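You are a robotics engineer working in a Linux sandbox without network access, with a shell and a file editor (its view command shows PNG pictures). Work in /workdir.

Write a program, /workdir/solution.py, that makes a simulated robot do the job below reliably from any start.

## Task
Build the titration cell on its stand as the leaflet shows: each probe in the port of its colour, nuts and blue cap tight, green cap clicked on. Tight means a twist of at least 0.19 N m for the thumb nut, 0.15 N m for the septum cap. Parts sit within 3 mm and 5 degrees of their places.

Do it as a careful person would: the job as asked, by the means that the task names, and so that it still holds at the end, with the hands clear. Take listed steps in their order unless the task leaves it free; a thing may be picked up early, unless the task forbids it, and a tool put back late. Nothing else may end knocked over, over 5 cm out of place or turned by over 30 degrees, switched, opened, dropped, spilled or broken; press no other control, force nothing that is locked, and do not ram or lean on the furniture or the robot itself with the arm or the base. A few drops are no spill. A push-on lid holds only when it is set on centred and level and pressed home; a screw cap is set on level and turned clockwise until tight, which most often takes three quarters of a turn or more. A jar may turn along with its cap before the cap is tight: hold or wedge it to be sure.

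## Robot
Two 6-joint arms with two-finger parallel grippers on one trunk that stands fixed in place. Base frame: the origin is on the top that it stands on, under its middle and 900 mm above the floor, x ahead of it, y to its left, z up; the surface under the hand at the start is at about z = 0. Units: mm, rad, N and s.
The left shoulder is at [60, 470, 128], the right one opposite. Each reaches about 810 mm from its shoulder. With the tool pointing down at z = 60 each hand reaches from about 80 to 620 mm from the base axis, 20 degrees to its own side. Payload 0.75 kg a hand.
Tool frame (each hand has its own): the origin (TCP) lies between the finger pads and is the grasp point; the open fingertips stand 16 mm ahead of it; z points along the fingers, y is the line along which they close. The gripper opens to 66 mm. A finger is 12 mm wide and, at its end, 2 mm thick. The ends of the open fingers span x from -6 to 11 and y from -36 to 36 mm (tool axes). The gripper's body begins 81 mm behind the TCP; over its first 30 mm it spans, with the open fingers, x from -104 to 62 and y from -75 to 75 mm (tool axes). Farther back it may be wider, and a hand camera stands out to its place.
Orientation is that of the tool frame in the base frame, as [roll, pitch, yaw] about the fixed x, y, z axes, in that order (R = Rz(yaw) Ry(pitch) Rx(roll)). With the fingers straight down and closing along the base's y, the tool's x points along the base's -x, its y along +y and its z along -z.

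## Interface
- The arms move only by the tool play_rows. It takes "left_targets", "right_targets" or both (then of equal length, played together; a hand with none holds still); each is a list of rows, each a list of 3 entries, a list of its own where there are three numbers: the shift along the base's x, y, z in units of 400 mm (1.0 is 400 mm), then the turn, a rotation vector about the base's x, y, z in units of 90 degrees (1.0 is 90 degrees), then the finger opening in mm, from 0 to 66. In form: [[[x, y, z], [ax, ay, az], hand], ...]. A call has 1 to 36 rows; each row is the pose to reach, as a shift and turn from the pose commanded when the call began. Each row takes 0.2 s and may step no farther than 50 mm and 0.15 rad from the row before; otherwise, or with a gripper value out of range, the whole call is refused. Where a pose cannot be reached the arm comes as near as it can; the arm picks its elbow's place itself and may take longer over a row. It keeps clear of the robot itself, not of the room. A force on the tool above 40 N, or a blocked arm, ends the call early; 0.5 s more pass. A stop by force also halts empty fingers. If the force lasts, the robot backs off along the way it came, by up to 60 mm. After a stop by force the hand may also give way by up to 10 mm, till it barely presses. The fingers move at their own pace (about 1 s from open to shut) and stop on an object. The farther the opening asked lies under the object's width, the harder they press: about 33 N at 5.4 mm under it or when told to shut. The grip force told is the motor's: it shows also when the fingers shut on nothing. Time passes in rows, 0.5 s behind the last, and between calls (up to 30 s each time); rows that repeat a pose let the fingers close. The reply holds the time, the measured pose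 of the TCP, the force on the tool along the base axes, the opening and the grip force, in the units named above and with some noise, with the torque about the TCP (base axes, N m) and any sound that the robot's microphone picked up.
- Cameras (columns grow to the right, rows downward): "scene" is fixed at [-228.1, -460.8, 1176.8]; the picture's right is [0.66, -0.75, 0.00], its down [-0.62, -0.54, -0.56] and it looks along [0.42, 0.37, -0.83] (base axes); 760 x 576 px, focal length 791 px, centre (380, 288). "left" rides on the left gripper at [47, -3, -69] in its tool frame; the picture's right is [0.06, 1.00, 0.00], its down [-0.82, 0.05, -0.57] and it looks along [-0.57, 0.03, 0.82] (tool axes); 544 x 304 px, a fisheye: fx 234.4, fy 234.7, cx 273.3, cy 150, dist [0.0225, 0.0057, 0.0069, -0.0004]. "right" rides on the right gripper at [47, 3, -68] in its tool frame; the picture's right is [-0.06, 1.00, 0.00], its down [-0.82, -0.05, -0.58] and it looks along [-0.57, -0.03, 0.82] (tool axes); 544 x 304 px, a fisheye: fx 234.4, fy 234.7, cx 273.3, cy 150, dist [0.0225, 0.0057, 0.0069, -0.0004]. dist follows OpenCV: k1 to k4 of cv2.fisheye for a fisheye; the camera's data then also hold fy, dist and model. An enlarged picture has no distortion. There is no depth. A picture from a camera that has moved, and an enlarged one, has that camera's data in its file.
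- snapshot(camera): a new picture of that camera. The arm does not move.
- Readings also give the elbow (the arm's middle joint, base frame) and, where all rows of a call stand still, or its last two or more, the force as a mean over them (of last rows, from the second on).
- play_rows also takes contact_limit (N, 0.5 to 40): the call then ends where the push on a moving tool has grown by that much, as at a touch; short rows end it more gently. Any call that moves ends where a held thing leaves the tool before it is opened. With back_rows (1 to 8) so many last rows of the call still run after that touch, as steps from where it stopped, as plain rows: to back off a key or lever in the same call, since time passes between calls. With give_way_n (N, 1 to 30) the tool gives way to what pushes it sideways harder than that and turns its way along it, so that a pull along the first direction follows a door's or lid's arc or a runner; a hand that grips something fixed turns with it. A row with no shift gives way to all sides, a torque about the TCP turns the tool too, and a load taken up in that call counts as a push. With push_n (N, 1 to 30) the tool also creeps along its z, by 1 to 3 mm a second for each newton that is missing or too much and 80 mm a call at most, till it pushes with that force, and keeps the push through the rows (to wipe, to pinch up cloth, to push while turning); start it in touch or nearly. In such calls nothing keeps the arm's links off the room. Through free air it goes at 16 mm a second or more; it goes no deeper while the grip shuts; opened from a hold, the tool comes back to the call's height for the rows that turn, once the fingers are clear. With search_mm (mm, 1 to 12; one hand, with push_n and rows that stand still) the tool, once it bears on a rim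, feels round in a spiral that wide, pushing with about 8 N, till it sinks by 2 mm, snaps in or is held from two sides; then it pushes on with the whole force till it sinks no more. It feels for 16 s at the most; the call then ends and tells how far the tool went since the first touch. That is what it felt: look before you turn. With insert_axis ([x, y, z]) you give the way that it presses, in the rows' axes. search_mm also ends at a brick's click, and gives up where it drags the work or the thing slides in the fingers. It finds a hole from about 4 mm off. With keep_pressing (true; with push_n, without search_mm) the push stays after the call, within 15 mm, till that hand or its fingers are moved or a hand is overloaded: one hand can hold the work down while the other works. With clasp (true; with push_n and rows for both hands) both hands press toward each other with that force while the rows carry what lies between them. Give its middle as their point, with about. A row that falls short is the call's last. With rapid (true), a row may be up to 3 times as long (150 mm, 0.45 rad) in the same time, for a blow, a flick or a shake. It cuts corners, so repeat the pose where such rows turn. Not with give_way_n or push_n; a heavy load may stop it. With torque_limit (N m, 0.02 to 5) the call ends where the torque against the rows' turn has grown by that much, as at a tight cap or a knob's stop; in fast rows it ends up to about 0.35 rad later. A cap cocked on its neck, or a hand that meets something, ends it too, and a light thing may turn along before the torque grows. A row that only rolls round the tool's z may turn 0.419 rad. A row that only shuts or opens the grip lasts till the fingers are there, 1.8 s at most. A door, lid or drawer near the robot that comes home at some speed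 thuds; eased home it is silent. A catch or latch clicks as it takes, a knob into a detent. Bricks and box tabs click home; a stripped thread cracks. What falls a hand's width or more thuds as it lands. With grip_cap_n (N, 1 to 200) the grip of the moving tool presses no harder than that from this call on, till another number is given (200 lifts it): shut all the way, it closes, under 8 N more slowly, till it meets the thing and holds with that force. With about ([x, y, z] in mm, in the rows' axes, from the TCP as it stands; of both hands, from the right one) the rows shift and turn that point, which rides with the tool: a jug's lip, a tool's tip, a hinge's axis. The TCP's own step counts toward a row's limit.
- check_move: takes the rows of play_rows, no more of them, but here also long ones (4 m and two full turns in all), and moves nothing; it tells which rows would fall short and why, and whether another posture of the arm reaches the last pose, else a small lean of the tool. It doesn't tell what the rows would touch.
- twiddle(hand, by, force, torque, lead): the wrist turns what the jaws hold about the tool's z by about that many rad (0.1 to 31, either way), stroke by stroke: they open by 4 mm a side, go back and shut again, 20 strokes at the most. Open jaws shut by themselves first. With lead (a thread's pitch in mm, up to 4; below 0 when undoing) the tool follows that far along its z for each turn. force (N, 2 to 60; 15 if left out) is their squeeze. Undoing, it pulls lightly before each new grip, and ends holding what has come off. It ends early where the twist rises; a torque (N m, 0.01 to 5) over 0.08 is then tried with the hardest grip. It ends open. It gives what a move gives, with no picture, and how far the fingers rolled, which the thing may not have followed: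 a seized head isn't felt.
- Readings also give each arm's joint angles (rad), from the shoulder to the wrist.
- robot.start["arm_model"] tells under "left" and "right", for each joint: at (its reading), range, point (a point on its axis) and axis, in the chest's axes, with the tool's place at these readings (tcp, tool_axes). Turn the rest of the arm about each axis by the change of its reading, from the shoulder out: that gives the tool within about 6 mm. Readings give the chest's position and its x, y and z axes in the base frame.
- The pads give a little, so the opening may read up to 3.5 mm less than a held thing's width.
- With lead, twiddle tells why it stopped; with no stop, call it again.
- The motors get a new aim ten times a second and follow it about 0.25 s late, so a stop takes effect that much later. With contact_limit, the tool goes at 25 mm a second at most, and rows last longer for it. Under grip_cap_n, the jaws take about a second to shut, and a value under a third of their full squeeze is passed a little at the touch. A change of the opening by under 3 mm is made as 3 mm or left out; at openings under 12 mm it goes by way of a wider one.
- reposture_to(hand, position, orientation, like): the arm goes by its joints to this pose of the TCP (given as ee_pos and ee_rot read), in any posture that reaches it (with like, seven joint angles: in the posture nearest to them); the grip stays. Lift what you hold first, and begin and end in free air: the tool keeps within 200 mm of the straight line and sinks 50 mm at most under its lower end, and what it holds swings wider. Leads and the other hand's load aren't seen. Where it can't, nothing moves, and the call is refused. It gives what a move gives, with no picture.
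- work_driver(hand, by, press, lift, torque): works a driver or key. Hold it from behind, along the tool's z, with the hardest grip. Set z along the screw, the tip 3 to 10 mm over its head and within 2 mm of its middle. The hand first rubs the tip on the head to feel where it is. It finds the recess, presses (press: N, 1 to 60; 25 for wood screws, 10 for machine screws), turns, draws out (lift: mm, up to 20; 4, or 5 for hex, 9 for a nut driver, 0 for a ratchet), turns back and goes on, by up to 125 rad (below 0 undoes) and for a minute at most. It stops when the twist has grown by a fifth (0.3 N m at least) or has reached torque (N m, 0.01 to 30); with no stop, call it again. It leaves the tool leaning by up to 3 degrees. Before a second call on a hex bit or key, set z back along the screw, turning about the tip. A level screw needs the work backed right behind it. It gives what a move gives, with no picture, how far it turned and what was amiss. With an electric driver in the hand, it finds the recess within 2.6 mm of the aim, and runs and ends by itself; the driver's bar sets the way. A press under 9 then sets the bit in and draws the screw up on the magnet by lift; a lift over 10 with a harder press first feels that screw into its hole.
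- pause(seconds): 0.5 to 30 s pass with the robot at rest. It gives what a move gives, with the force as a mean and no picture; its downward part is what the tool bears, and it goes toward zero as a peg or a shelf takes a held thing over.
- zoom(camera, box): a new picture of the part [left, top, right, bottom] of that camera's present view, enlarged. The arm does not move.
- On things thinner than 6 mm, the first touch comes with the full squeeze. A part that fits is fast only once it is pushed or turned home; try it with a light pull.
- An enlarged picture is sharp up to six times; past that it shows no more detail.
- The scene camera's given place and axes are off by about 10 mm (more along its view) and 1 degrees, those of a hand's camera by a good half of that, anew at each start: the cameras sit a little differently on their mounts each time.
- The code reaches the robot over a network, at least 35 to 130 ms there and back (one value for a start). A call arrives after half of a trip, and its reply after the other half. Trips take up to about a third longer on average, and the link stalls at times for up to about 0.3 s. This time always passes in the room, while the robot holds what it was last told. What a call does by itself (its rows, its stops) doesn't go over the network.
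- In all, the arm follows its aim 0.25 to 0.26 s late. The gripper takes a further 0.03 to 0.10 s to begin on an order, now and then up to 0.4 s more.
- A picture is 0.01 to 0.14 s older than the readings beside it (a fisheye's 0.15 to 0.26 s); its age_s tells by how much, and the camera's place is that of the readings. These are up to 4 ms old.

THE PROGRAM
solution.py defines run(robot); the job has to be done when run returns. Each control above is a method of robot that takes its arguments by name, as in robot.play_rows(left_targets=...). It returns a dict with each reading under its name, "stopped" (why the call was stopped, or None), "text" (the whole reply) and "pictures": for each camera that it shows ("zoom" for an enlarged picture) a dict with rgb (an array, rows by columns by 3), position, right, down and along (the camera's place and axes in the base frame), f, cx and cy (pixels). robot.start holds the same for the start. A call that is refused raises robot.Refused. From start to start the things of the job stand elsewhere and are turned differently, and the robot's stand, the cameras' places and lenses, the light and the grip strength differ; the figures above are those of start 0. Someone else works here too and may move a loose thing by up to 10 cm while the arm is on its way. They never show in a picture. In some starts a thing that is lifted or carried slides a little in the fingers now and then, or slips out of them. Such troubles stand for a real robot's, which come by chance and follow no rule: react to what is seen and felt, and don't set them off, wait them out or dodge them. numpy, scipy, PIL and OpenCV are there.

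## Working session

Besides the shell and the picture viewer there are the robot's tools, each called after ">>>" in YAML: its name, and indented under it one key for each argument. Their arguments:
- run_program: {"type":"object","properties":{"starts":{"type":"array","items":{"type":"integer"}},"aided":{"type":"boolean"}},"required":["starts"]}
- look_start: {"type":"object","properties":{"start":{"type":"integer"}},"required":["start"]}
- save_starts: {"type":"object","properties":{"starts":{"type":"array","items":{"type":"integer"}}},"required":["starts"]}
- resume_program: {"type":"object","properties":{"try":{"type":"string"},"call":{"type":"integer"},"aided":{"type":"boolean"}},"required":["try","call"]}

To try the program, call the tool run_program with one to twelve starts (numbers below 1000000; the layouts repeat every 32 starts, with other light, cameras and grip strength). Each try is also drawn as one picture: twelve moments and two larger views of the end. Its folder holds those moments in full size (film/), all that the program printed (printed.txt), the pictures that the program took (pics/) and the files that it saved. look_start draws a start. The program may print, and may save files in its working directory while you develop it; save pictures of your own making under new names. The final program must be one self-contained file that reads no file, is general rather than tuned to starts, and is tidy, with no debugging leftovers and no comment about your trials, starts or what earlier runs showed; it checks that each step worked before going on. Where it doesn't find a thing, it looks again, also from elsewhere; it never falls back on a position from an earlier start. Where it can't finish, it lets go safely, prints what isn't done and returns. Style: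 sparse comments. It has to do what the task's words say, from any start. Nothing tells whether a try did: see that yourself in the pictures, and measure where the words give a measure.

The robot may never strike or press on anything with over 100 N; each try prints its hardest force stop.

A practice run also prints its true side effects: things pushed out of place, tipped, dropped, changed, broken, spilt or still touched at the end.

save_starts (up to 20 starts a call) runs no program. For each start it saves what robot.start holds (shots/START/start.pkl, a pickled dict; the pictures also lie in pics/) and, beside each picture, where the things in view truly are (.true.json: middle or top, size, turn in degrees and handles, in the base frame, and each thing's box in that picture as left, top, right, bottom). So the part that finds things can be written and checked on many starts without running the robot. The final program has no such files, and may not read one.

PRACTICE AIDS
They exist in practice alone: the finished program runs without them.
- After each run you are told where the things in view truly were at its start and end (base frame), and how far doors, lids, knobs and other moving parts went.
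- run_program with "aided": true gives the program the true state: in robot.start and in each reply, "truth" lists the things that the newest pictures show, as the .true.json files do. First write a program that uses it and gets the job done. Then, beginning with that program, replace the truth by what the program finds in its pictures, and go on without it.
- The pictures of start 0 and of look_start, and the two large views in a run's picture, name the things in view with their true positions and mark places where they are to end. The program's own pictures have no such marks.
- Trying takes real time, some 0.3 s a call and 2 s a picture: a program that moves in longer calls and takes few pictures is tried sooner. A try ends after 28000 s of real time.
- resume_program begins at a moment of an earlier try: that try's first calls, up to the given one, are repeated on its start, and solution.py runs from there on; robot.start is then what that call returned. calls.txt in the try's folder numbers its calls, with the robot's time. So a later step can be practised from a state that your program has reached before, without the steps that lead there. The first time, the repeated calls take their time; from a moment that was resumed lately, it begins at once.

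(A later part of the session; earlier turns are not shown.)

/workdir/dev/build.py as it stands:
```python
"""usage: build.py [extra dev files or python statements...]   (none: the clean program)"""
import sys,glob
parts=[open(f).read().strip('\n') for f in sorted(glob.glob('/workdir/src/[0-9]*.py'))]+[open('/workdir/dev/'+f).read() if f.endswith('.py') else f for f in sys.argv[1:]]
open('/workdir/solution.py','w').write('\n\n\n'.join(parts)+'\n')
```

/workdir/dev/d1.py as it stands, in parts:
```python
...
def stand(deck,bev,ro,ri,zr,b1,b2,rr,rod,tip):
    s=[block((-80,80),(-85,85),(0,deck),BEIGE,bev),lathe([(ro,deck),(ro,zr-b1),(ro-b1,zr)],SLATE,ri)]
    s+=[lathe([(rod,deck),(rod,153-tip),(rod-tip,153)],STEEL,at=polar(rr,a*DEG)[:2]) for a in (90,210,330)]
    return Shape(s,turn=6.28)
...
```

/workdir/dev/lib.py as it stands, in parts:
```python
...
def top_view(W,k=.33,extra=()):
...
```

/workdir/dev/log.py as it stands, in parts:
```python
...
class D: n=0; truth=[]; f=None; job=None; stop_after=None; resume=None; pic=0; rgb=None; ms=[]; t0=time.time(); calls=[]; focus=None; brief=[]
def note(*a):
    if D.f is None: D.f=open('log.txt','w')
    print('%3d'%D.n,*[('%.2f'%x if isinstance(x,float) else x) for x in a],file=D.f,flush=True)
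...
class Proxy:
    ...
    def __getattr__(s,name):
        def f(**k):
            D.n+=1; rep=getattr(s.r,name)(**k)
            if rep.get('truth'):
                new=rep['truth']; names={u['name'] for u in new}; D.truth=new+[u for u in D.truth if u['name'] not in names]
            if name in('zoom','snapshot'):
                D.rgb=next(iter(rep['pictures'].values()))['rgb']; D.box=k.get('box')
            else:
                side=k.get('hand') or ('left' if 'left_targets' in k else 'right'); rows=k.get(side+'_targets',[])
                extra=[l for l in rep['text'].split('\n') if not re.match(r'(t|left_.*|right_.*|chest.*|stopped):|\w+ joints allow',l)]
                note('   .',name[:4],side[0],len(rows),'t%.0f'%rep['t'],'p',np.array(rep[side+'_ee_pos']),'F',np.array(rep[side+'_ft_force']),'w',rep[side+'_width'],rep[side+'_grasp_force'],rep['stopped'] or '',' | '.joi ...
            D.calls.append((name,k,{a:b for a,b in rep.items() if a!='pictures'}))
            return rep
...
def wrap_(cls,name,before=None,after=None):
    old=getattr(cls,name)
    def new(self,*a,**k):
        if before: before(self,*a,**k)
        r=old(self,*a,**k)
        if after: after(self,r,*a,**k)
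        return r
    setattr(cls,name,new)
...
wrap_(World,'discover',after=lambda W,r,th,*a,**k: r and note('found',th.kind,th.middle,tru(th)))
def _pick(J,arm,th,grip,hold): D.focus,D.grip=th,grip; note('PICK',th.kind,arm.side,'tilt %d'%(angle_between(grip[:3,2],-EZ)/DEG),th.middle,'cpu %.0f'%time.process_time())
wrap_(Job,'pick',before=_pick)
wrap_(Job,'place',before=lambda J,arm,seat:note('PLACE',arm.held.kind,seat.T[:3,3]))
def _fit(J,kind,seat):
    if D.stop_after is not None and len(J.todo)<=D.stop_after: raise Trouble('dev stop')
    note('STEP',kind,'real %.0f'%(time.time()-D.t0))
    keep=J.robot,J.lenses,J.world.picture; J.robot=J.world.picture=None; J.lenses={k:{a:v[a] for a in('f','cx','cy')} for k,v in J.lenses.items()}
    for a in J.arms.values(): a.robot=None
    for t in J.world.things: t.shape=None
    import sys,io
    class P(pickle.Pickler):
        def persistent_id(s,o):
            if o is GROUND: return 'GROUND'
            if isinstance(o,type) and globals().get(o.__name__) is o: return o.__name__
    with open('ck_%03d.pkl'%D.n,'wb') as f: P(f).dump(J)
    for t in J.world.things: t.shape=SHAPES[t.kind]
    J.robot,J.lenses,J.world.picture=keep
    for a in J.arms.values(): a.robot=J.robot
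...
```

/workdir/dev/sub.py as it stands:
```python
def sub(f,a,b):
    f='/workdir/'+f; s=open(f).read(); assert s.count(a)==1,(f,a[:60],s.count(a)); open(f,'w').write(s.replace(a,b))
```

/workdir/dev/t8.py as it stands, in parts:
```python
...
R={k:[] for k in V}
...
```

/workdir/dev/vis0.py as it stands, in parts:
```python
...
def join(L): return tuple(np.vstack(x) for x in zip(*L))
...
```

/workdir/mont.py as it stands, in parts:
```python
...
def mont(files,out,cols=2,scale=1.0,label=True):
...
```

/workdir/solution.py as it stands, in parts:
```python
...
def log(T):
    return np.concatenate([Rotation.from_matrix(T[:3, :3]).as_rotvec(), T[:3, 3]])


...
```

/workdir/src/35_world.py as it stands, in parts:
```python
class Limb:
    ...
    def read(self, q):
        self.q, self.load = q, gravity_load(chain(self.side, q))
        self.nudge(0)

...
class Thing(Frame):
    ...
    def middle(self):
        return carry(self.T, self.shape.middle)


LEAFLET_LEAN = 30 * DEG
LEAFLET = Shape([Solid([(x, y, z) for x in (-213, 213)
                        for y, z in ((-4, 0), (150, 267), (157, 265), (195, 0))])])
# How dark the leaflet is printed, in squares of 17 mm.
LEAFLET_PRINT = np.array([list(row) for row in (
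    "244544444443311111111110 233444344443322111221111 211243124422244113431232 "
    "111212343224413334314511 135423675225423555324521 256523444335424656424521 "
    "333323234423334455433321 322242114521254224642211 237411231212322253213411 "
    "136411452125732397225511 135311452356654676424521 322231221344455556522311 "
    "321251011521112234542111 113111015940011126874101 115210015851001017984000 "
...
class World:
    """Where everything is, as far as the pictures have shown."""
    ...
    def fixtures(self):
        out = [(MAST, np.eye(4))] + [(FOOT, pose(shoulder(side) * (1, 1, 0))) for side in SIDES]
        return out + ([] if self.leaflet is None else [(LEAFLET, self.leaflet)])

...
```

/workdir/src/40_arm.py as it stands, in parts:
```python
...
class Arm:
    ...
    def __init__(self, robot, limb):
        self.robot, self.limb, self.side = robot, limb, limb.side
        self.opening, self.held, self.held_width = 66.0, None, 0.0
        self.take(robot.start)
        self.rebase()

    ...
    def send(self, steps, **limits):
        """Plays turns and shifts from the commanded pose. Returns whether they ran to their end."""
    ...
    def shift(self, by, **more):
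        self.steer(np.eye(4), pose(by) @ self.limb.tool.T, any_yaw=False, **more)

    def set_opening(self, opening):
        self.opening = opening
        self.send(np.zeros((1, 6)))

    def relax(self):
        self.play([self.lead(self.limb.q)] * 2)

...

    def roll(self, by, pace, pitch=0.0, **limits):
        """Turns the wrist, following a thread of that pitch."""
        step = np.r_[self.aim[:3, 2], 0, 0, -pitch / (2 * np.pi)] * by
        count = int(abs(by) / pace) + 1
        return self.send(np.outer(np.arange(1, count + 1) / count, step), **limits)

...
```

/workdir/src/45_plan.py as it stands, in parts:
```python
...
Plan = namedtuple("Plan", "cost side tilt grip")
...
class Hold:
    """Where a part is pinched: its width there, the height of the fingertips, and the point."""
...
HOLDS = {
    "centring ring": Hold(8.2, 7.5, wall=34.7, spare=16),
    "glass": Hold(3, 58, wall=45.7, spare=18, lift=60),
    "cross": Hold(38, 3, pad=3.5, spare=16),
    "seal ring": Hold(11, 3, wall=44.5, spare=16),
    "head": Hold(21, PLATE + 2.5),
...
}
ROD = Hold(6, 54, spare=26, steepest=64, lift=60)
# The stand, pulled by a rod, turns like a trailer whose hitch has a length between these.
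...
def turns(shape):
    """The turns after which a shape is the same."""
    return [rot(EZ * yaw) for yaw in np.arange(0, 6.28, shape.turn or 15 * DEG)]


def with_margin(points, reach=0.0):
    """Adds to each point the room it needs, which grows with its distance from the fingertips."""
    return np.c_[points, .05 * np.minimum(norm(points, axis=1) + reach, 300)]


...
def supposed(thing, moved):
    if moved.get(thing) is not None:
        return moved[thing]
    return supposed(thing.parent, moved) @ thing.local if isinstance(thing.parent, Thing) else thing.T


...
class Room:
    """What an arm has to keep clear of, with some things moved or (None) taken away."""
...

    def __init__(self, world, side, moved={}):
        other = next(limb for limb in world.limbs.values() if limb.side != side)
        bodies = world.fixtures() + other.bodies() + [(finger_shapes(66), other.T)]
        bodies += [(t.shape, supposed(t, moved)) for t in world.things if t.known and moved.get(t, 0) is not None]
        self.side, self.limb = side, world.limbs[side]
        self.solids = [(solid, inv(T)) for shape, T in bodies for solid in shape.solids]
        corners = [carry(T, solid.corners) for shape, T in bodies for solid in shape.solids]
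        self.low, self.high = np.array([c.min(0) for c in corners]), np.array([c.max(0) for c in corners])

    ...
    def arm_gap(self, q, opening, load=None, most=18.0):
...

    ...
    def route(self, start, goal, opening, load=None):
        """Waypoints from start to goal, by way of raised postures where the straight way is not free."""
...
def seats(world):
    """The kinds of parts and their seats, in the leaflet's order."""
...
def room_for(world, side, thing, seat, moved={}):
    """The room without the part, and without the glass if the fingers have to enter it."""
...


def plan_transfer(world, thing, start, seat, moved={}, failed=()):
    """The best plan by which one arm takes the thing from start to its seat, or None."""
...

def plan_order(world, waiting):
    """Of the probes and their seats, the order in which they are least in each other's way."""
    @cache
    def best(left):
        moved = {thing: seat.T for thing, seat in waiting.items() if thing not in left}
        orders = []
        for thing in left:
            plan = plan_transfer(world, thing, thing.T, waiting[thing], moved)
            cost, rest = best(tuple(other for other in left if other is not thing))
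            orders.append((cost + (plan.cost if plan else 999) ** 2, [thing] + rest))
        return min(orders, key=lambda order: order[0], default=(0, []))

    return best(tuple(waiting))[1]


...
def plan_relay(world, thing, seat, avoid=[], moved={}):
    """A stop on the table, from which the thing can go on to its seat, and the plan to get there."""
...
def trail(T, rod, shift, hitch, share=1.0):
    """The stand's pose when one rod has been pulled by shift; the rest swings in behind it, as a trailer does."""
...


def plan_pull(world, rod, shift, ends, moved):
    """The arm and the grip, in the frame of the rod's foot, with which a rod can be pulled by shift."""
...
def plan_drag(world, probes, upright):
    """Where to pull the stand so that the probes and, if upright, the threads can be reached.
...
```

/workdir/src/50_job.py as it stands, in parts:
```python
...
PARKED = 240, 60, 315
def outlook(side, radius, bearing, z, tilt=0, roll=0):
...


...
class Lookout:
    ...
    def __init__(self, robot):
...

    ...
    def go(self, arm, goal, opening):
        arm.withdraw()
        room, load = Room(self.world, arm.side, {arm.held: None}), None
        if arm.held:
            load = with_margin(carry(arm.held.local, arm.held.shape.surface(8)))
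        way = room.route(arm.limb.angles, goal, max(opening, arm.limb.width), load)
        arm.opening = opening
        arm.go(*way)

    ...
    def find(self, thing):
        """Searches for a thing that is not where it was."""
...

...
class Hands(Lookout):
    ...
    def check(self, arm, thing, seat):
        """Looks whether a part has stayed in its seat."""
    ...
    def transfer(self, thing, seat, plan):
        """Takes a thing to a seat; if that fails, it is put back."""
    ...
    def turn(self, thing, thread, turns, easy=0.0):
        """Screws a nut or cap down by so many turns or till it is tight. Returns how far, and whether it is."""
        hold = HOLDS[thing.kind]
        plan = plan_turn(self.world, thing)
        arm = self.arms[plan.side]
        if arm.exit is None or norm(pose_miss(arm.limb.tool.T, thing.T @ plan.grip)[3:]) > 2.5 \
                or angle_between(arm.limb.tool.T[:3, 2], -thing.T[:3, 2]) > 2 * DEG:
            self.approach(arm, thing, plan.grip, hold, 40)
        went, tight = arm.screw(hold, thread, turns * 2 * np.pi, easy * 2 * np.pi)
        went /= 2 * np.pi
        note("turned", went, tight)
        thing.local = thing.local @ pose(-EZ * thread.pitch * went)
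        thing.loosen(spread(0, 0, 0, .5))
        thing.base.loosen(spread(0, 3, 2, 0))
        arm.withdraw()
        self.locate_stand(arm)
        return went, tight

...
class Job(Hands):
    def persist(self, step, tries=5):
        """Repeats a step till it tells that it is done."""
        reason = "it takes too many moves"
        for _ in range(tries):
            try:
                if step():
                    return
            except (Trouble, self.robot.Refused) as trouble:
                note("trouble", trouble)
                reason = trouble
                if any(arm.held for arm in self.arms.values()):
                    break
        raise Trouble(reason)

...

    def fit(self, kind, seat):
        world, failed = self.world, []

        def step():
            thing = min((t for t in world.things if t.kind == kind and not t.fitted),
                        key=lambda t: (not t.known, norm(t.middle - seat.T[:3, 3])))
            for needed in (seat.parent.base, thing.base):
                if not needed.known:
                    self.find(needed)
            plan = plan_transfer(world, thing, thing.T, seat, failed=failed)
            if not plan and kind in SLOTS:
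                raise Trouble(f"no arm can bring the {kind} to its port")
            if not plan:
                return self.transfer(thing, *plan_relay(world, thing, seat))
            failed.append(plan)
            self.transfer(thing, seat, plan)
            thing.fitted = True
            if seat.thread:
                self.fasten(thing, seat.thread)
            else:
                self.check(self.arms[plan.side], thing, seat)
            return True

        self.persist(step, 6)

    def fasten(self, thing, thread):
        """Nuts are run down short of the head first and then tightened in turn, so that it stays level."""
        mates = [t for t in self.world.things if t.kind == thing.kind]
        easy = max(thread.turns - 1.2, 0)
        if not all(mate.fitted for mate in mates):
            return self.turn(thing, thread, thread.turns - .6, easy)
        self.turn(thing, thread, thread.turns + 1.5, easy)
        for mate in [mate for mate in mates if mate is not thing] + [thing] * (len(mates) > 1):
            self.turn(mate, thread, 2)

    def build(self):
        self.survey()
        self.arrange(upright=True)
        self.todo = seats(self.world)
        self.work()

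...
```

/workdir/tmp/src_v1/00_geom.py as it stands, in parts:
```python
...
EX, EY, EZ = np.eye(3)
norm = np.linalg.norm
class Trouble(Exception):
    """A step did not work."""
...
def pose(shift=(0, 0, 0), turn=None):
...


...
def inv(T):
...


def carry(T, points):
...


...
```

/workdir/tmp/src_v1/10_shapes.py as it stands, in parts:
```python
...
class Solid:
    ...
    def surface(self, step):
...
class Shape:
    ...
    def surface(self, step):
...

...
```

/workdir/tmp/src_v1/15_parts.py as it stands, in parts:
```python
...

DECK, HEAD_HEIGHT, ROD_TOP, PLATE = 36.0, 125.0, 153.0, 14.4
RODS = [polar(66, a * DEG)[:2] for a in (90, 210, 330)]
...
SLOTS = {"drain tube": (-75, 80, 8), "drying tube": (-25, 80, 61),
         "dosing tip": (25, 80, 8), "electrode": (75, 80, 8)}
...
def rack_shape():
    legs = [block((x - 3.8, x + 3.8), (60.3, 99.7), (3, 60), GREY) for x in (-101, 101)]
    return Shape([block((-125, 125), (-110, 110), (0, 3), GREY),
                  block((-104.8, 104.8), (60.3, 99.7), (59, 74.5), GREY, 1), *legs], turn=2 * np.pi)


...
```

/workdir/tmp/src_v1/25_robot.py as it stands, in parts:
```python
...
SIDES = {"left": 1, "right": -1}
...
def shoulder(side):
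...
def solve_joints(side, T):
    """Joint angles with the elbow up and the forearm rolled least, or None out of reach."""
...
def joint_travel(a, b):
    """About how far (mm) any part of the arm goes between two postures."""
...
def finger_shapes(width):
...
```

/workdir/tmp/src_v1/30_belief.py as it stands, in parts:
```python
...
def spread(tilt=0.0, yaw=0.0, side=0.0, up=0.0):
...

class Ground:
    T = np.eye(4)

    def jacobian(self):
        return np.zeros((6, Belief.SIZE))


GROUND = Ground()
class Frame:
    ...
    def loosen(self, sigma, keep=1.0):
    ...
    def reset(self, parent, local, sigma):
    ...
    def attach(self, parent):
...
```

```bash
cd /workdir; cat > tmp/ed.py <<'EOF'
import sys; sys.path.insert(0,'dev')
from sub import sub
sub('src/30_belief.py','''class Ground:
    T = np.eye(4)
''','''class Ground:
    T, base = np.eye(4), None
''')
sub('src/35_world.py','''        return carry(self.T, self.shape.middle)
''','''        return carry(self.T, self.shape.middle)

    @property
    def base(self):
        """The lowest of the things that carry it."""
        return self.parent.base if isinstance(self.parent, Thing) else self

    def unsettle(self):
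        """Allows for its having been nudged."""
        lift = .02 if self.kind in ("stand", "rack") else 1
        self.loosen(spread(4 * lift, 5 * (self.shape.turn > 0), 5, 2.5 * lift))
''')
sub('src/15_parts.py','DECK, HEAD_HEIGHT, ROD_TOP, PLATE = 36.0, 125.0, 153.0, 14.4','DECK, HEAD_HEIGHT, ROD_TOP, PLATE, RACK_TOP = 36.0, 125.0, 153.0, 14.4, 74.5')
sub('src/15_parts.py','(59, 74.5)','(59, RACK_TOP)')
sub('src/40_arm.py','''        self.opening, self.held, self.held_width = 66.0, None, 0.0
''','''        self.opening, self.held, self.held_width, self.exit = 66.0, None, 0.0, None
''')
sub('src/40_arm.py','''    def set_opening(self, opening):
        self.opening = opening
        self.send(np.zeros((1, 6)))
''','''    def withdraw(self):
        """Leaves a narrow place in the direction, and as far as the point, noted on the way in."""
        if self.exit:
            way, point = self.exit
            self.shift(way * max(way @ (point - self.limb.tool.T[:3, 3]), 0), step=14)
            self.exit = None

    def set_opening(self, opening):
        self.opening = opening
        self.send(np.zeros((1, 6)))

    def pinch(self, hold):
        """Shuts the fingers and tells whether they hold something of the right width; else they open again."""
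        self.set_opening(0)
        if max(hold.width - 4.5, 1) < self.limb.width < hold.width + 2.5:
            return True
        self.set_opening(hold.opening)
        return False
''')
s=open('src/40_arm.py').read(); i=s.index('    def roll(self'); 
s=s[:i]+'''    def roll(self, by, pace, sink=0.0, **limits):
        """Lowers the hand by sink and turns the wrist."""
        shares = np.linspace(0 if sink else 1 / (int(abs(by) / pace) + 1), 1, int(abs(by) / pace) + 1 + (sink > 0))
        return self.send([np.r_[self.aim[:3, 2] * by * share, 0, 0, -sink] for share in shares], **limits)

    def screw(self, hold, thread, angle, easy):
        """Turns what stands between the open fingers clockwise, stroke by stroke, by angle or till it is tight.
        Over the angle easy it is sure to run freely. Returns how far it went and whether it is tight."""
        went, tight = 0.0, False
        while went < angle - .2 and not tight:
            self.roll(max(-2.7, min(self.limb.q[5], 2.6 - (angle - went))) - self.limb.q[5], .4)
            if not self.pinch(hold):
                raise Trouble("the fingers found nothing to turn")
            start, end = self.limb.q[5], min(2.6, self.limb.q[5] + angle - went)
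            while self.limb.q[5] < end - .15 and not tight:
                free = min(easy - went + start, end) - self.limb.q[5]
                by, pace = (free, .38) if free > .8 else (min(end - self.limb.q[5], 2.7), .08)
                if not self.roll(by, pace, by * thread.pitch / (2 * np.pi), torque_limit=.15):
                    tight = self.tighten(thread.torque)
            went += self.limb.q[5] - start
            if tight:
                self.relax()
            self.set_opening(hold.width + 9)
        return went, tight

    def tighten(self, torque):
        """Turns on in small steps while the twist is building up. Returns whether it has reached torque."""
        for k in range(30):
            self.roll(.04, .025)
            twist = self.reply[self.side + "_moment"][2]
            if twist > torque:
                return True
            if self.limb.q[5] > 2.85 or k > 1 and twist < .09:
                break
        return False
'''
open('src/40_arm.py','w').write(s)
sub('src/45_plan.py','''    def __init__(self, world, side, moved={}):
        other = next(limb for limb in world.limbs.values() if limb.side != side)
        bodies = world.fixtures() + other.bodies() + [(finger_shapes(66), other.T)]
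        bodies += [(t.shape, supposed(t, moved)) for t in world.things if t.known and moved.get(t, 0) is not None]
''','''    def __init__(self, world, side, moved={}, more=()):
        bodies = [*world.fixtures(), *more]
        bodies += [(t.shape, supposed(t, moved)) for t in world.things if t.known and moved.get(t, 0) is not None]
''')
sub('src/45_plan.py','''def plan_order(world, waiting):''','''def plan_turn(world, thing):
    """The arm that can spin its upright hand round a nut or a cap."""
    hold, plans = HOLDS[thing.kind], []
    grips = hold.grips(0, 15)[0]
    for side, limb in world.limbs.items():
        room = Room(world, side, {thing: None})
        stance = room.stance([thing.T @ grip for grip in grips], hold.opening, TURNING_LIFT)
        if stance:
            q = solve_joints(side, thing.T @ grips[stance.index])
            if all(room.arm_gap(np.r_[q[:5], roll], hold.opening) > 0 for roll in np.linspace(-2.7, 2.7, 12)):
                plans.append(Plan(stance.cost + joint_travel(limb.angles, q) / 100, side, 0, grips[stance.index]))
    if not plans:
        raise Trouble(f"no arm has room to turn the {thing.kind}")
    return min(plans, key=lambda plan: plan.cost)


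def plan_order(world, waiting):''')
sub('src/45_plan.py','''ROD = Hold(6, 54''','''TURNING_LIFT = 36.0
ROD = Hold(6, 54''')
sub('src/50_job.py','''        room, load = Room(self.world, arm.side, {arm.held: None}), None
''','''        other = next(other.limb for other in self.arms.values() if other is not arm)
        room, load = Room(self.world, arm.side, {arm.held: None}, other.bodies() + [(finger_shapes(66), other.T)]), None
''')
sub('src/50_job.py','plan.grip, hold, 40)','plan.grip, hold, TURNING_LIFT)')
s=open('src/50_job.py').read(); i=s.index('    def fit(self'); j=s.index('    def build(self')
s=s[:i]+'''    def fit(self, kind, seat):
        world, failed = self.world, []

        def step():
            thing = min((t for t in world.things if t.kind == kind and not t.fitted),
                        key=lambda t: (not t.known, norm(t.middle - seat.T[:3, 3])))
            for needed in (seat.parent.base, thing.base):
                if not needed.known:
                    self.find(needed)
            plan = plan_transfer(world, thing, thing.T, seat, failed=failed)
            if not plan and kind in SLOTS:
                raise Trouble(f"no arm can bring the {kind} to its port")
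            if not plan:
                return self.transfer(thing, *plan_relay(world, thing, seat))
            failed.append(plan)
            self.transfer(thing, seat, plan)
            thing.fitted = True
            if not seat.thread:
                self.check(self.arms[plan.side], thing, seat)
            return thing

        thing = self.persist(step, 6)
        if seat.thread:
            self.fasten(thing, seat.thread)

    def fasten(self, thing, thread):
        """Nuts are run down short of the head first and then tightened in turn, so that it stays level."""
        mates = [t for t in self.world.things if t.kind == thing.kind]
        easy = max(thread.turns - 1.2, 0)
        if not all(mate.fitted for mate in mates):
            return self.persist(lambda: self.turn(thing, thread, thread.turns - .6, easy))
        self.persist(lambda: self.turn(thing, thread, thread.turns + 1.5, easy))
        for mate in [mate for mate in mates if mate is not thing] + [thing] * (len(mates) > 1):
            self.persist(lambda: self.turn(mate, thread, 2))

'''+s[j:]
s=s.replace('''                if step():
                    return
            except (Trouble''','''                result = step()
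                if result:
                    return result
            except (Trouble''')
open('src/50_job.py','w').write(s)
EOF
python tmp/ed.py
cat > dev/p1.py <<'EOF'
from lib import *
WS=pickle.load(open('worlds.pkl','rb'))
def make(s):
    W=World(); W.leaflet=WS[s]['leaflet']
    for kind,T in WS[s]['things']:
        t=next(t for t in W.things if t.kind==kind and not t.known); t.reset(GROUND,T,0.); t.known=True
    for k in SLOTS: W[k].attach(W['rack'])
    for h,l in W.limbs.items(): l.read(outlook(h,*PARKED))
    return W
def dry(W,routes=False,ims=[],hitch=200):
    txt=[]; done=set()
    def do(th,seat,plan):
        if routes:
            side,grip=plan.side,plan.grip; hold=seat.hold or HOLDS[th.kind]; R=Room(W,side); R2=Room(W,side,{th:None})
            hi=R2.stance([th.T@grip],hold.opening,hold.lift)[2]
            to=room_for(W,side,th,seat).stance([seat.T@t@grip for t in turns(th.shape)],hold.width+8,seat.column)[2]
            try:
                a=R.route(outlook(side,*PARKED),hi,hold.opening)
                b=R2.route(hi,to,hold.width,with_margin(carry(inv(grip),th.shape.surface(8))))
            except Trouble: txt[-1]+='/NOWAY'
        th.reset(seat.parent,seat.local@pose(-EZ*seat.drop),0.)
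    S=seats(W); stand=W['stand']
    def arrange(upright):
        for k in range(4):
            try: d=plan_drag(W,[W[k] for k in SLOTS],upright)
            except Trouble: txt.append('NODRAG!!!'); ims.append(top_view(W,.3)); return
            if not d: return
            avoid=[(stand.shape,T) for T in d.swept]
            if not k: ims.append(top_view(W,.3,avoid[:2]))
            for th in d.blocking:
                try: stop,plan=plan_relay(W,th,None,avoid,{stand:d.swept[0]}); txt.append('[%s:%s%d'%(th.kind[:4],plan.side[0],plan.tilt)); do(th,stop,plan)
                except Trouble: txt.append('[%s!!!'%th.kind)
            p=plan_pull(W,d.rod,d.shift,d.swept[:2],{})
            txt.append('DRAG%s%s'%(d.shift[:2].astype(int),'%s%d'%(p.side[0],p.tilt) if p else '!!!'))
            stand.reset(GROUND,trail(stand.T,d.rod,d.shift,hitch),0.)
    arrange(True)
    while S:
        kind,seat=S[0]
        if kind in SLOTS:
            waiting={W[k]:s for k,s in S if k in SLOTS}
            if len(waiting)==4: arrange(False)
            kind=plan_order(W,waiting)[0].kind; seat=dict(S)[kind]
        S.remove((kind,seat))
        c=[t for t in W.things if t.kind==kind and t.known and t not in done]
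        if not c: continue
        th=min(c,key=lambda t:norm(t.middle-seat.T[:3,3])); done.add(th)
        plan=plan_transfer(W,th,th.T,seat)
        if not plan and kind not in SLOTS:
            try: r=plan_relay(W,th,seat); txt.append('(%s%d'%(r[1].side[0],r[1].tilt)); do(th,*r); plan=plan_transfer(W,th,th.T,seat)
            except Trouble: pass
        if plan: txt.append('%s:%s%d'%(kind[:4],plan.side[0],plan.tilt)); do(th,seat,plan)
        else: txt.append(kind[:4].upper()+'!!!'); th.reset(seat.parent,seat.local,0.)
        if seat.thread:
            try: txt[-1]+='@'+plan_turn(W,th).side[0]
            except Trouble: txt[-1]+='@!!!'
    return ' '.join(txt)
if __name__=='__main__':
    ims=[]
    for s in (list(map(int,sys.argv[1:])) or range(20)):
        t0=time.time(); W=make(s); print(s,[round(norm((W['stand'].T[:3,3]-shoulder(h))[:2])) for h in SIDES],dry(W,True,ims),'%.1fs'%(time.time()-t0),flush=True)
    if ims: mont(ims,'../tmp/a%s.png'%sys.argv[1],4)
EOF
cd dev; export OMP_NUM_THREADS=1; (timeout 550 python p1.py 0 2 4 6 8 10 12 14 16 18 > ../tmp/o1.txt 2>&1 &  timeout 550 python p1.py 1 3 5 7 9 11 13 15 17 19 > ../tmp/o2.txt 2>&1; wait); cat ../tmp/o1.txt ../tmp/o2.txt
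```

```text
0 [477, 729] cent:l12 glas:l0 (r0 cros:l12 seal:l0 head:l0 nut:l40@l (r12 nut:l0@l (r0 nut:l0@l (r12 sept:l12 blue:l0@l drai:l24 elec:r58 dryi:l33 dosi:l45 gree:l45 13.8s
2 [448, 578] cent:l12 glas:l0 CROS!!! seal:l0 head:l0 nut:l24@l nut:l12@l nut:r0@l sept:r24 blue:l12@l elec:r24 dosi:r40 dryi:r33 drai:r24 gree:l24 17.6s
4 [748, 610] [head:r0 [cent:r0 [glas:r0 DRAG[ -75 -195]r24 cent:r12 glas:r0 CROS!!! seal:r12 head:r0 nut:r24@r (l33 nut:r0@r (l33 nut:r0@r sept:r12 BLUE!!!@r DRAG[ 15 105]l58 [gree:r0 DRAG[-15  30]l33 drai:r40 elec:l58 DOSI!!! dryi:r52 gree:r12 50.2s
6 [403, 667] cent:l12 glas:l0 (r0 cros:l0 seal:l0 head:l0 nut:l12@l nut:l0@l nut:r24@l sept:l24 blue:r40@l drai:l24 elec:r45 dryi:l33 dosi:l45 (r0 gree:l0 12.9s
8 [359, 614] [cros:l0 DRAG[75  0]l24 cent:l12 glas:l0 cros:l0 seal:l0 head:l0 nut:l0@l nut:l12@l nut:r45@l sept:l24 blue:l12@l drai:l24 dosi:r40 dryi:l33 elec:l58/NOWAY gree:r33 14.1s
10 [575, 486] DRAG[-15 -30]r24 cent:r12 glas:r12 cros:r0 seal:l12 head:l24 nut:r0@r nut:r0@r nut:r0@r sept:l24 blue:r0@r dosi:r0 elec:r0 dryi:r0 drai:r0 gree:r0 7.7s
12 [479, 559] cent:l12 glas:l12 cros:l0 seal:l0 head:l0 nut:r24@l nut:r24@l nut:r0@r sept:r12 blue:r12@l elec:r33 dosi:r40 dryi:r24 drai:r24 gree:l24 9.9s
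14 [393, 697] cent:l12 glas:l0 CROS!!! seal:l0 head:l0 nut:l0@l nut:l12@l nut:l24@l (r33 sept:l24 blue:l12@l drai:l24 dryi:l33 dosi:l45 elec:l58 (r0 gree:l0 20.3s
16 [365, 660] cent:l12 glas:l12 (r0 cros:l0 seal:l0 head:l0 nut:l0@l nut:l12@l nut:l33@l sept:l0 blue:l12@l drai:l24 dryi:l24 dosi:r40 elec:l52 gree:l0 15.9s
18 [357, 641] cent:l12 glas:l0 CROS!!! seal:l0 head:l0 nut:l0@l nut:l33@l nut:r24@l blue:l33@l drai:l24 dryi:l24 dosi:l40/NOWAY elec:r45 gree:l33 16.6s
1 [361, 681] cent:l12 glas:l0 (r0 cros:l0 seal:l0 head:l0 nut:l0@l nut:l33@l nut:r24@l sept:l12 blue:l24@l drai:l24 elec:r58 dryi:l33 dosi:l40/NOWAY gree:l24 11.2s
3 [880, 735] [head:r0 [seal:r0 [glas:r40 [nut:r12 DRAG[-225 -285]r33 cent:r12 glas:r0 cros:r0 seal:r0 head:r0 nut:r0@r nut:r12@r (l0 nut:r12@r SEPT!!! blue:r12@r [gree:r0/NOWAY DRAG[-45 240]r40 DRAG[  0 120]l33 elec:l52 dosi:l33 dryi:l40 drai:l40 gree:r24/NOWAY 44.3s
5 [399, 659] cent:l12 glas:l0 (l33 cros:l12 seal:l0 head:l0 NUT!!!@l (r12 nut:l0@l NUT!!!@l sept:l24 blue:r40@l drai:l24 elec:r45 dryi:l33 dosi:l45 gree:l0 26.2s
7 [560, 484] [glas:l0 DRAG[-30  90]l24 cent:r12 glas:l0 (r12 cros:r0 seal:l0 head:l0 nut:r24@r NUT!!!@l NUT!!!@l sept:l0 blue:r12@l dosi:r24 elec:r12 dryi:r12 drai:r24 gree:r12 22.9s
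9 [428, 669] cent:l12 glas:l0 (r12 cros:l12 seal:l0 head:l0 nut:l0@l (r24 nut:l12@l nut:r24@l sept:l12 blue:l12@l drai:l24 elec:r45 dryi:l33 dosi:l45 (r12 gree:l0 12.5s
11 [291, 687] [glas:l0 DRAG[60  0]l24 cent:l12 glas:l0 (l24 cros:l12 seal:l0 head:l0 nut:l24@l nut:l45@l nut:r33@l (r0 sept:l0 blue:l33@l elec:l40 drai:l12 dryi:l12 dosi:l24/NOWAY (r0 gree:l0 13.3s
13 [331, 701] cent:l12 glas:l0 seal:l0 head:l0 nut:l24@l nut:l0@l nut:l33@l sept:l0 blue:l0@l dosi:l33 drai:l12 elec:l40/NOWAY dryi:l12 gree:l24 7.9s
15 [911, 743] [cent:r0 [glas:r0 [sept:r24 DRAG[-270 -120]r33 cent:r12 glas:r0 (l24 cros:r0 seal:r12 head:r0 (l33 nut:r0@r (l12 nut:r0@r (l12 nut:r0@r sept:r0 (l12 blue:r0@r DRAG[-75 120]r40 DRAG[-15  75]l33 elec:l52 dosi:l40 drai:r33 dryi:l40 gree:l40 39.9s
17 [743, 760] [cent:r0 [nut:r24 DRAG[-225 -180]r40 cent:r12 glas:r45 cros:r12 seal:r24 head:r0 nut:l40@r nut:r0@r (l12 nut:r0@r (l12 sept:r0 (l0 blue:r24@r DRAG[  0 105]l33 drai:l52 DOSI!!! elec:l40 dryi:l33 gree:l33 24.4s
19 [513, 469] DRAG[45  0]r24 cent:l12 glas:l0 CROS!!! seal:l0 head:l12 nut:r12@r nut:r12@l nut:r0@r sept:r12 blue:r0@r dosi:r12 elec:r0 dryi:r0 drai:r0 GREE!!! 20.1s
```

```bash
cd /workdir; python - <<'EOF'
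import sys; sys.path.insert(0,'dev')
from sub import sub
sub('dev/log.py',"wrap_(Job,'pick',before=_pick)\nwrap_(Job,'place',before=lambda J,arm,seat:note('PLACE',arm.held.kind,seat.T[:3,3]))",
"""wrap_(Hands,'approach',before=_pick)
wrap_(Hands,'place',before=lambda J,arm,seat:note('PLACE',arm.held.kind,seat.T[:3,3]))
wrap_(Hands,'turn',before=lambda J,th,thread,*a:note('TURN',th.kind,*a))
wrap_(Lookout,'find',before=lambda J,th:note('FIND',th.kind))""")
sub('dev/log.py',"def _pick(J,arm,th,grip,hold):","def _pick(J,arm,th,grip,hold,col):")
sub('dev/log.py',"'w',rep[side+'_width']","'Mz',rep[side+'_moment'][2],'q%.2f'%rep[side+'_joint angles'][6],'w',rep[side+'_width']")
sub('dev/log.py',"""def _fit(J,kind,seat):
    if D.stop_after is not None and len(J.todo)<=D.stop_after: raise Trouble('dev stop')
    note('STEP',kind,'real %.0f'%(time.time()-D.t0))
""","""def _fit(J,kind,seat):
    note('STEP',kind,'real %.0f cpu %.0f'%(time.time()-D.t0,time.process_time()))
    _save(J)
    if D.stop_after is not None and len(J.todo)<=D.stop_after: raise Trouble('dev stop')
def _save(J):
    pickle.dump(D.calls,open('calls.pkl','wb'))
""")
EOF
python dev/build.py log.py "D.skip=1"; python -c "
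import ast;ast.parse(open('solution.py').read())"; python -m pyflakes solution.py 2>&1 | head
```

```text
python3.13: No module named pyflakes
```

>>> run_program:
  starts: [10,12,16,8]
  aided: true

```text
start 10: the program ran to its end; ended at 1378 s after 851 calls; force stops 0; side effects: none; picture: runs/016_start10/film.png
truly, at the start (base frame, mm): cell stirrer stand middle [305.0, -50.0, 77.0], turned -90.0 degrees; centring ring middle [473.0, -88.0, 8.0], turned -63.0 degrees; glass titration cell middle [206.0, 121.0, 41.0], turned -41.0 degrees; stirring cross middle [158.0, -129.0, 6.0], turned -146.0 degrees; seal ring middle [174.0, 321.0, 6.0], turned 56.0 degrees; cell head middle [416.0, 334.0, 16.0], turned 90.0 degrees; rubber septum middle [412.0, 144.0, 7.0], turned -44.0 degrees; drying tube middle [410.0, -284.0, 101.0], turned -85.0 degrees; platinum electrode middle [419.0, -383.0, 67.0], turned -85.0 degrees; dosing tip middle [414.0, -334.0, 63.0], turned -85.0 degrees; drain tube middle [405.0, -234.0, 63.0], turned -85.0 degrees; thumb nut middle [494.0, -287.0, 9.0], turned -180.0 degrees; thumb nut middle [548.0, -351.0, 9.0], turned 174.0 degrees; thumb nut middle [239.0, -297.0, 13.0], turned 32.0 degrees; septum cap middle [141.0, -213.0, 11.0], turned -35.0 degrees; vent cap middle [362.0, -394.0, 14.0], turned 82.0 degrees
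truly, at the end (base frame, mm): cell stirrer stand middle [291.0, -76.0, 77.0], turned -88.0 degrees; centring ring middle [291.0, -77.0, 46.0], turned -43.0 degrees; glass titration cell middle [291.0, -78.0, 79.0], turned -51.0 degrees; stirring cross middle [292.0, -83.0, 48.0], turned -179.0 degrees; seal ring middle [291.0, -77.0, 119.0], turned 84.0 degrees; cell head middle [304.0, -76.0, 141.0], turned -88.0 degrees; rubber septum middle [291.0, -77.0, 157.0], turned -75.0 degrees; drying tube middle [312.0, -55.0, 166.0], turned -30.0 degrees; platinum electrode middle [313.0, -97.0, 132.0], turned 16.0 degrees; dosing tip middle [270.0, -56.0, 128.0], turned -13.0 degrees; drain tube middle [271.0, -98.0, 128.0], turned -60.0 degrees; thumb nut middle [257.0, -20.0, 148.0], turned -96.0 degrees; thumb nut middle [260.0, -134.0, 147.0], turned 80.0 degrees; thumb nut middle [357.0, -74.0, 148.0], turned 121.0 degrees; septum cap middle [292.0, -76.0, 156.0], turned -58.0 degrees; vent cap middle [312.0, -55.0, 207.0], turned 129.0 degrees
calls 851 cpu 53 real 2176

start 12: the program ran to its end; ended at 1751 s after 958 calls; force stops 0; side effects: none; picture: runs/016_start12/film.png
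truly, at the start (base frame, mm): cell stirrer stand middle [279.0, 44.0, 77.0], turned -80.0 degrees; centring ring middle [366.0, 289.0, 8.0], turned 55.0 degrees; glass titration cell middle [89.0, 126.0, 41.0], turned -66.0 degrees; stirring cross middle [450.0, 181.0, 6.0], turned 27.0 degrees; seal ring middle [239.0, 475.0, 6.0], turned 92.0 degrees; cell head middle [567.0, 393.0, 16.0], turned 2.0 degrees; rubber septum middle [194.0, -191.0, 7.0], turned -180.0 degrees; drying tube middle [427.0, -165.0, 101.0], turned -90.0 degrees; platinum electrode middle [428.0, -265.0, 67.0], turned -90.0 degrees; dosing tip middle [427.0, -215.0, 63.0], turned -90.0 degrees; drain tube middle [427.0, -115.0, 63.0], turned -90.0 degrees; thumb nut middle [263.0, -92.0, 13.0], turned 63.0 degrees; thumb nut middle [381.0, -144.0, 13.0], turned -78.0 degrees; thumb nut middle [205.0, -277.0, 9.0], turned -50.0 degrees; septum cap middle [384.0, -407.0, 11.0], turned -121.0 degrees; vent cap middle [483.0, 10.0, 10.0], turned 167.0 degrees
truly, at the end (base frame, mm): cell stirrer stand middle [280.0, 45.0, 77.0], turned -79.0 degrees; centring ring middle [280.0, 45.0, 46.0], turned 44.0 degrees; glass titration cell middle [280.0, 46.0, 79.0], turned -40.0 degrees; stirring cross middle [280.0, 42.0, 48.0], turned 11.0 degrees; seal ring middle [280.0, 45.0, 119.0], turned -12.0 degrees; cell head middle [293.0, 47.0, 141.0], turned -80.0 degrees; rubber septum middle [280.0, 44.0, 157.0], turned -167.0 degrees; drying tube middle [297.0, 70.0, 166.0], turned -71.0 degrees; platinum electrode middle [305.0, 27.0, 132.0], turned -14.0 degrees; dosing tip middle [256.0, 62.0, 128.0], turned -68.0 degrees; drain tube middle [264.0, 20.0, 128.0], turned -68.0 degrees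; thumb nut middle [345.0, 57.0, 148.0], turned 165.0 degrees; thumb nut middle [237.0, 95.0, 148.0], turned 7.0 degrees; thumb nut middle [258.0, -18.0, 147.0], turned 139.0 degrees; septum cap middle [280.0, 45.0, 156.0], turned -78.0 degrees; vent cap middle [297.0, 69.0, 207.0], turned 142.0 degrees
calls 958 cpu 71 real 2576

start 16: the program ran to its end; ended at 1137 s after 661 calls; force stops 0; side effects: kfc electrode is still touched; picture: runs/016_start16/film.png
truly, at the start (base frame, mm): cell stirrer stand middle [255.0, 161.0, 77.0], turned 11.0 degrees; centring ring middle [438.0, 244.0, 8.0], turned 121.0 degrees; glass titration cell middle [70.0, 235.0, 41.0], turned -102.0 degrees; stirring cross middle [293.0, -264.0, 6.0], turned 160.0 degrees; seal ring middle [232.0, 458.0, 6.0], turned -85.0 degrees; cell head middle [447.0, 546.0, 16.0], turned -36.0 degrees; rubber septum middle [487.0, 138.0, 7.0], turned -157.0 degrees; drying tube middle [379.0, -62.0, 101.0], turned -91.0 degrees; platinum electrode middle [377.0, -162.0, 67.0], turned -91.0 degrees; dosing tip middle [378.0, -112.0, 63.0], turned -91.0 degrees; drain tube middle [380.0, -12.0, 63.0], turned -91.0 degrees; thumb nut middle [490.0, 87.0, 9.0], turned 165.0 degrees; thumb nut middle [507.0, -48.0, 9.0], turned -34.0 degrees; thumb nut middle [234.0, 7.0, 13.0], turned -136.0 degrees; septum cap middle [211.0, -106.0, 15.0], turned 63.0 degrees; vent cap middle [200.0, -58.0, 14.0], turned -177.0 degrees
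truly, at the end (base frame, mm): cell stirrer stand middle [255.0, 161.0, 77.0], turned 11.0 degrees; centring ring middle [255.0, 161.0, 46.0], turned 73.0 degrees; glass titration cell middle [255.0, 161.0, 79.0], turned -64.0 degrees; stirring cross middle [293.0, -264.0, 6.0], turned 160.0 degrees; seal ring middle [255.0, 161.0, 119.0], turned 166.0 degrees; cell head middle [254.0, 173.0, 141.0], turned 10.0 degrees; rubber septum middle [256.0, 161.0, 157.0], turned -176.0 degrees; drying tube middle [378.0, -63.0, 101.0], turned -91.0 degrees; platinum electrode middle [381.0, -158.0, 127.0], turned -90.0 degrees; dosing tip middle [377.0, -113.0, 63.0], turned -91.0 degrees; drain tube middle [379.0, -13.0, 63.0], turned -91.0 degrees; thumb nut middle [205.0, 118.0, 148.0], turned -96.0 degrees; thumb nut middle [318.0, 139.0, 147.0], turned -166.0 degrees; thumb nut middle [243.0, 225.0, 148.0], turned -36.0 degrees; septum cap middle [256.0, 161.0, 156.0], turned 64.0 degrees; vent cap middle [199.0, -58.0, 14.0], turned -177.0 degrees
Not done: stopped in row 7 (right hand): the force on the tool changed by as much as was asked; the commanded pose now lies on the row's line, as far along as the tool got
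calls 661 cpu 76 real 1885

start 8: the program ran to its end; ended at 1306 s after 753 calls; force stops 0; side effects: kfc vent is still touched; picture: runs/016_start8/film.png
truly, at the start (base frame, mm): cell stirrer stand middle [180.0, 132.0, 77.0], turned 87.0 degrees; centring ring middle [466.0, 238.0, 8.0], turned -153.0 degrees; glass titration cell middle [275.0, 350.0, 41.0], turned -100.0 degrees; stirring cross middle [355.0, 181.0, 6.0], turned -124.0 degrees; seal ring middle [219.0, 502.0, 6.0], turned 140.0 degrees; cell head middle [444.0, 431.0, 16.0], turned -50.0 degrees; rubber septum middle [281.0, 256.0, 7.0], turned -135.0 degrees; drying tube middle [420.0, -70.0, 101.0], turned -90.0 degrees; platinum electrode middle [420.0, -170.0, 67.0], turned -90.0 degrees; dosing tip middle [420.0, -120.0, 63.0], turned -90.0 degrees; drain tube middle [420.0, -20.0, 63.0], turned -90.0 degrees; thumb nut middle [284.0, -9.0, 13.0], turned -112.0 degrees; thumb nut middle [184.0, -71.0, 9.0], turned -78.0 degrees; thumb nut middle [251.0, -263.0, 9.0], turned -109.0 degrees; septum cap middle [499.0, 60.0, 11.0], turned -3.0 degrees; vent cap middle [540.0, -72.0, 10.0], turned 133.0 degrees
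truly, at the end (base frame, mm): cell stirrer stand middle [227.0, 138.0, 77.0], turned 75.0 degrees; centring ring middle [228.0, 139.0, 46.0], turned -129.0 degrees; glass titration cell middle [227.0, 139.0, 79.0], turned -127.0 degrees; stirring cross middle [231.0, 141.0, 48.0], turned 169.0 degrees; seal ring middle [226.0, 140.0, 119.0], turned 37.0 degrees; cell head middle [215.0, 141.0, 141.0], turned 74.0 degrees; rubber septum middle [227.0, 138.0, 157.0], turned 138.0 degrees; drying tube middle [344.0, 21.0, 27.0], turned -46.0 degrees; platinum electrode middle [212.0, 165.0, 132.0], turned -27.0 degrees; dosing tip middle [242.0, 112.0, 128.0], turned -49.0 degrees; drain tube middle [253.0, 153.0, 128.0], turned -120.0 degrees; thumb nut middle [163.0, 155.0, 148.0], turned 104.0 degrees; thumb nut middle [244.0, 74.0, 148.0], turned -167.0 degrees; thumb nut middle [251.0, -263.0, 9.0], turned -109.0 degrees; septum cap middle [227.0, 138.0, 157.0], turned 13.0 degrees; vent cap middle [226.0, 103.0, 199.0], turned 171.0 degrees
Not done: stopped in row 9 (right hand): the arm was blocked (hand on something outside); the commanded pose is now the measured one
calls 753 cpu 57 real 1981
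```

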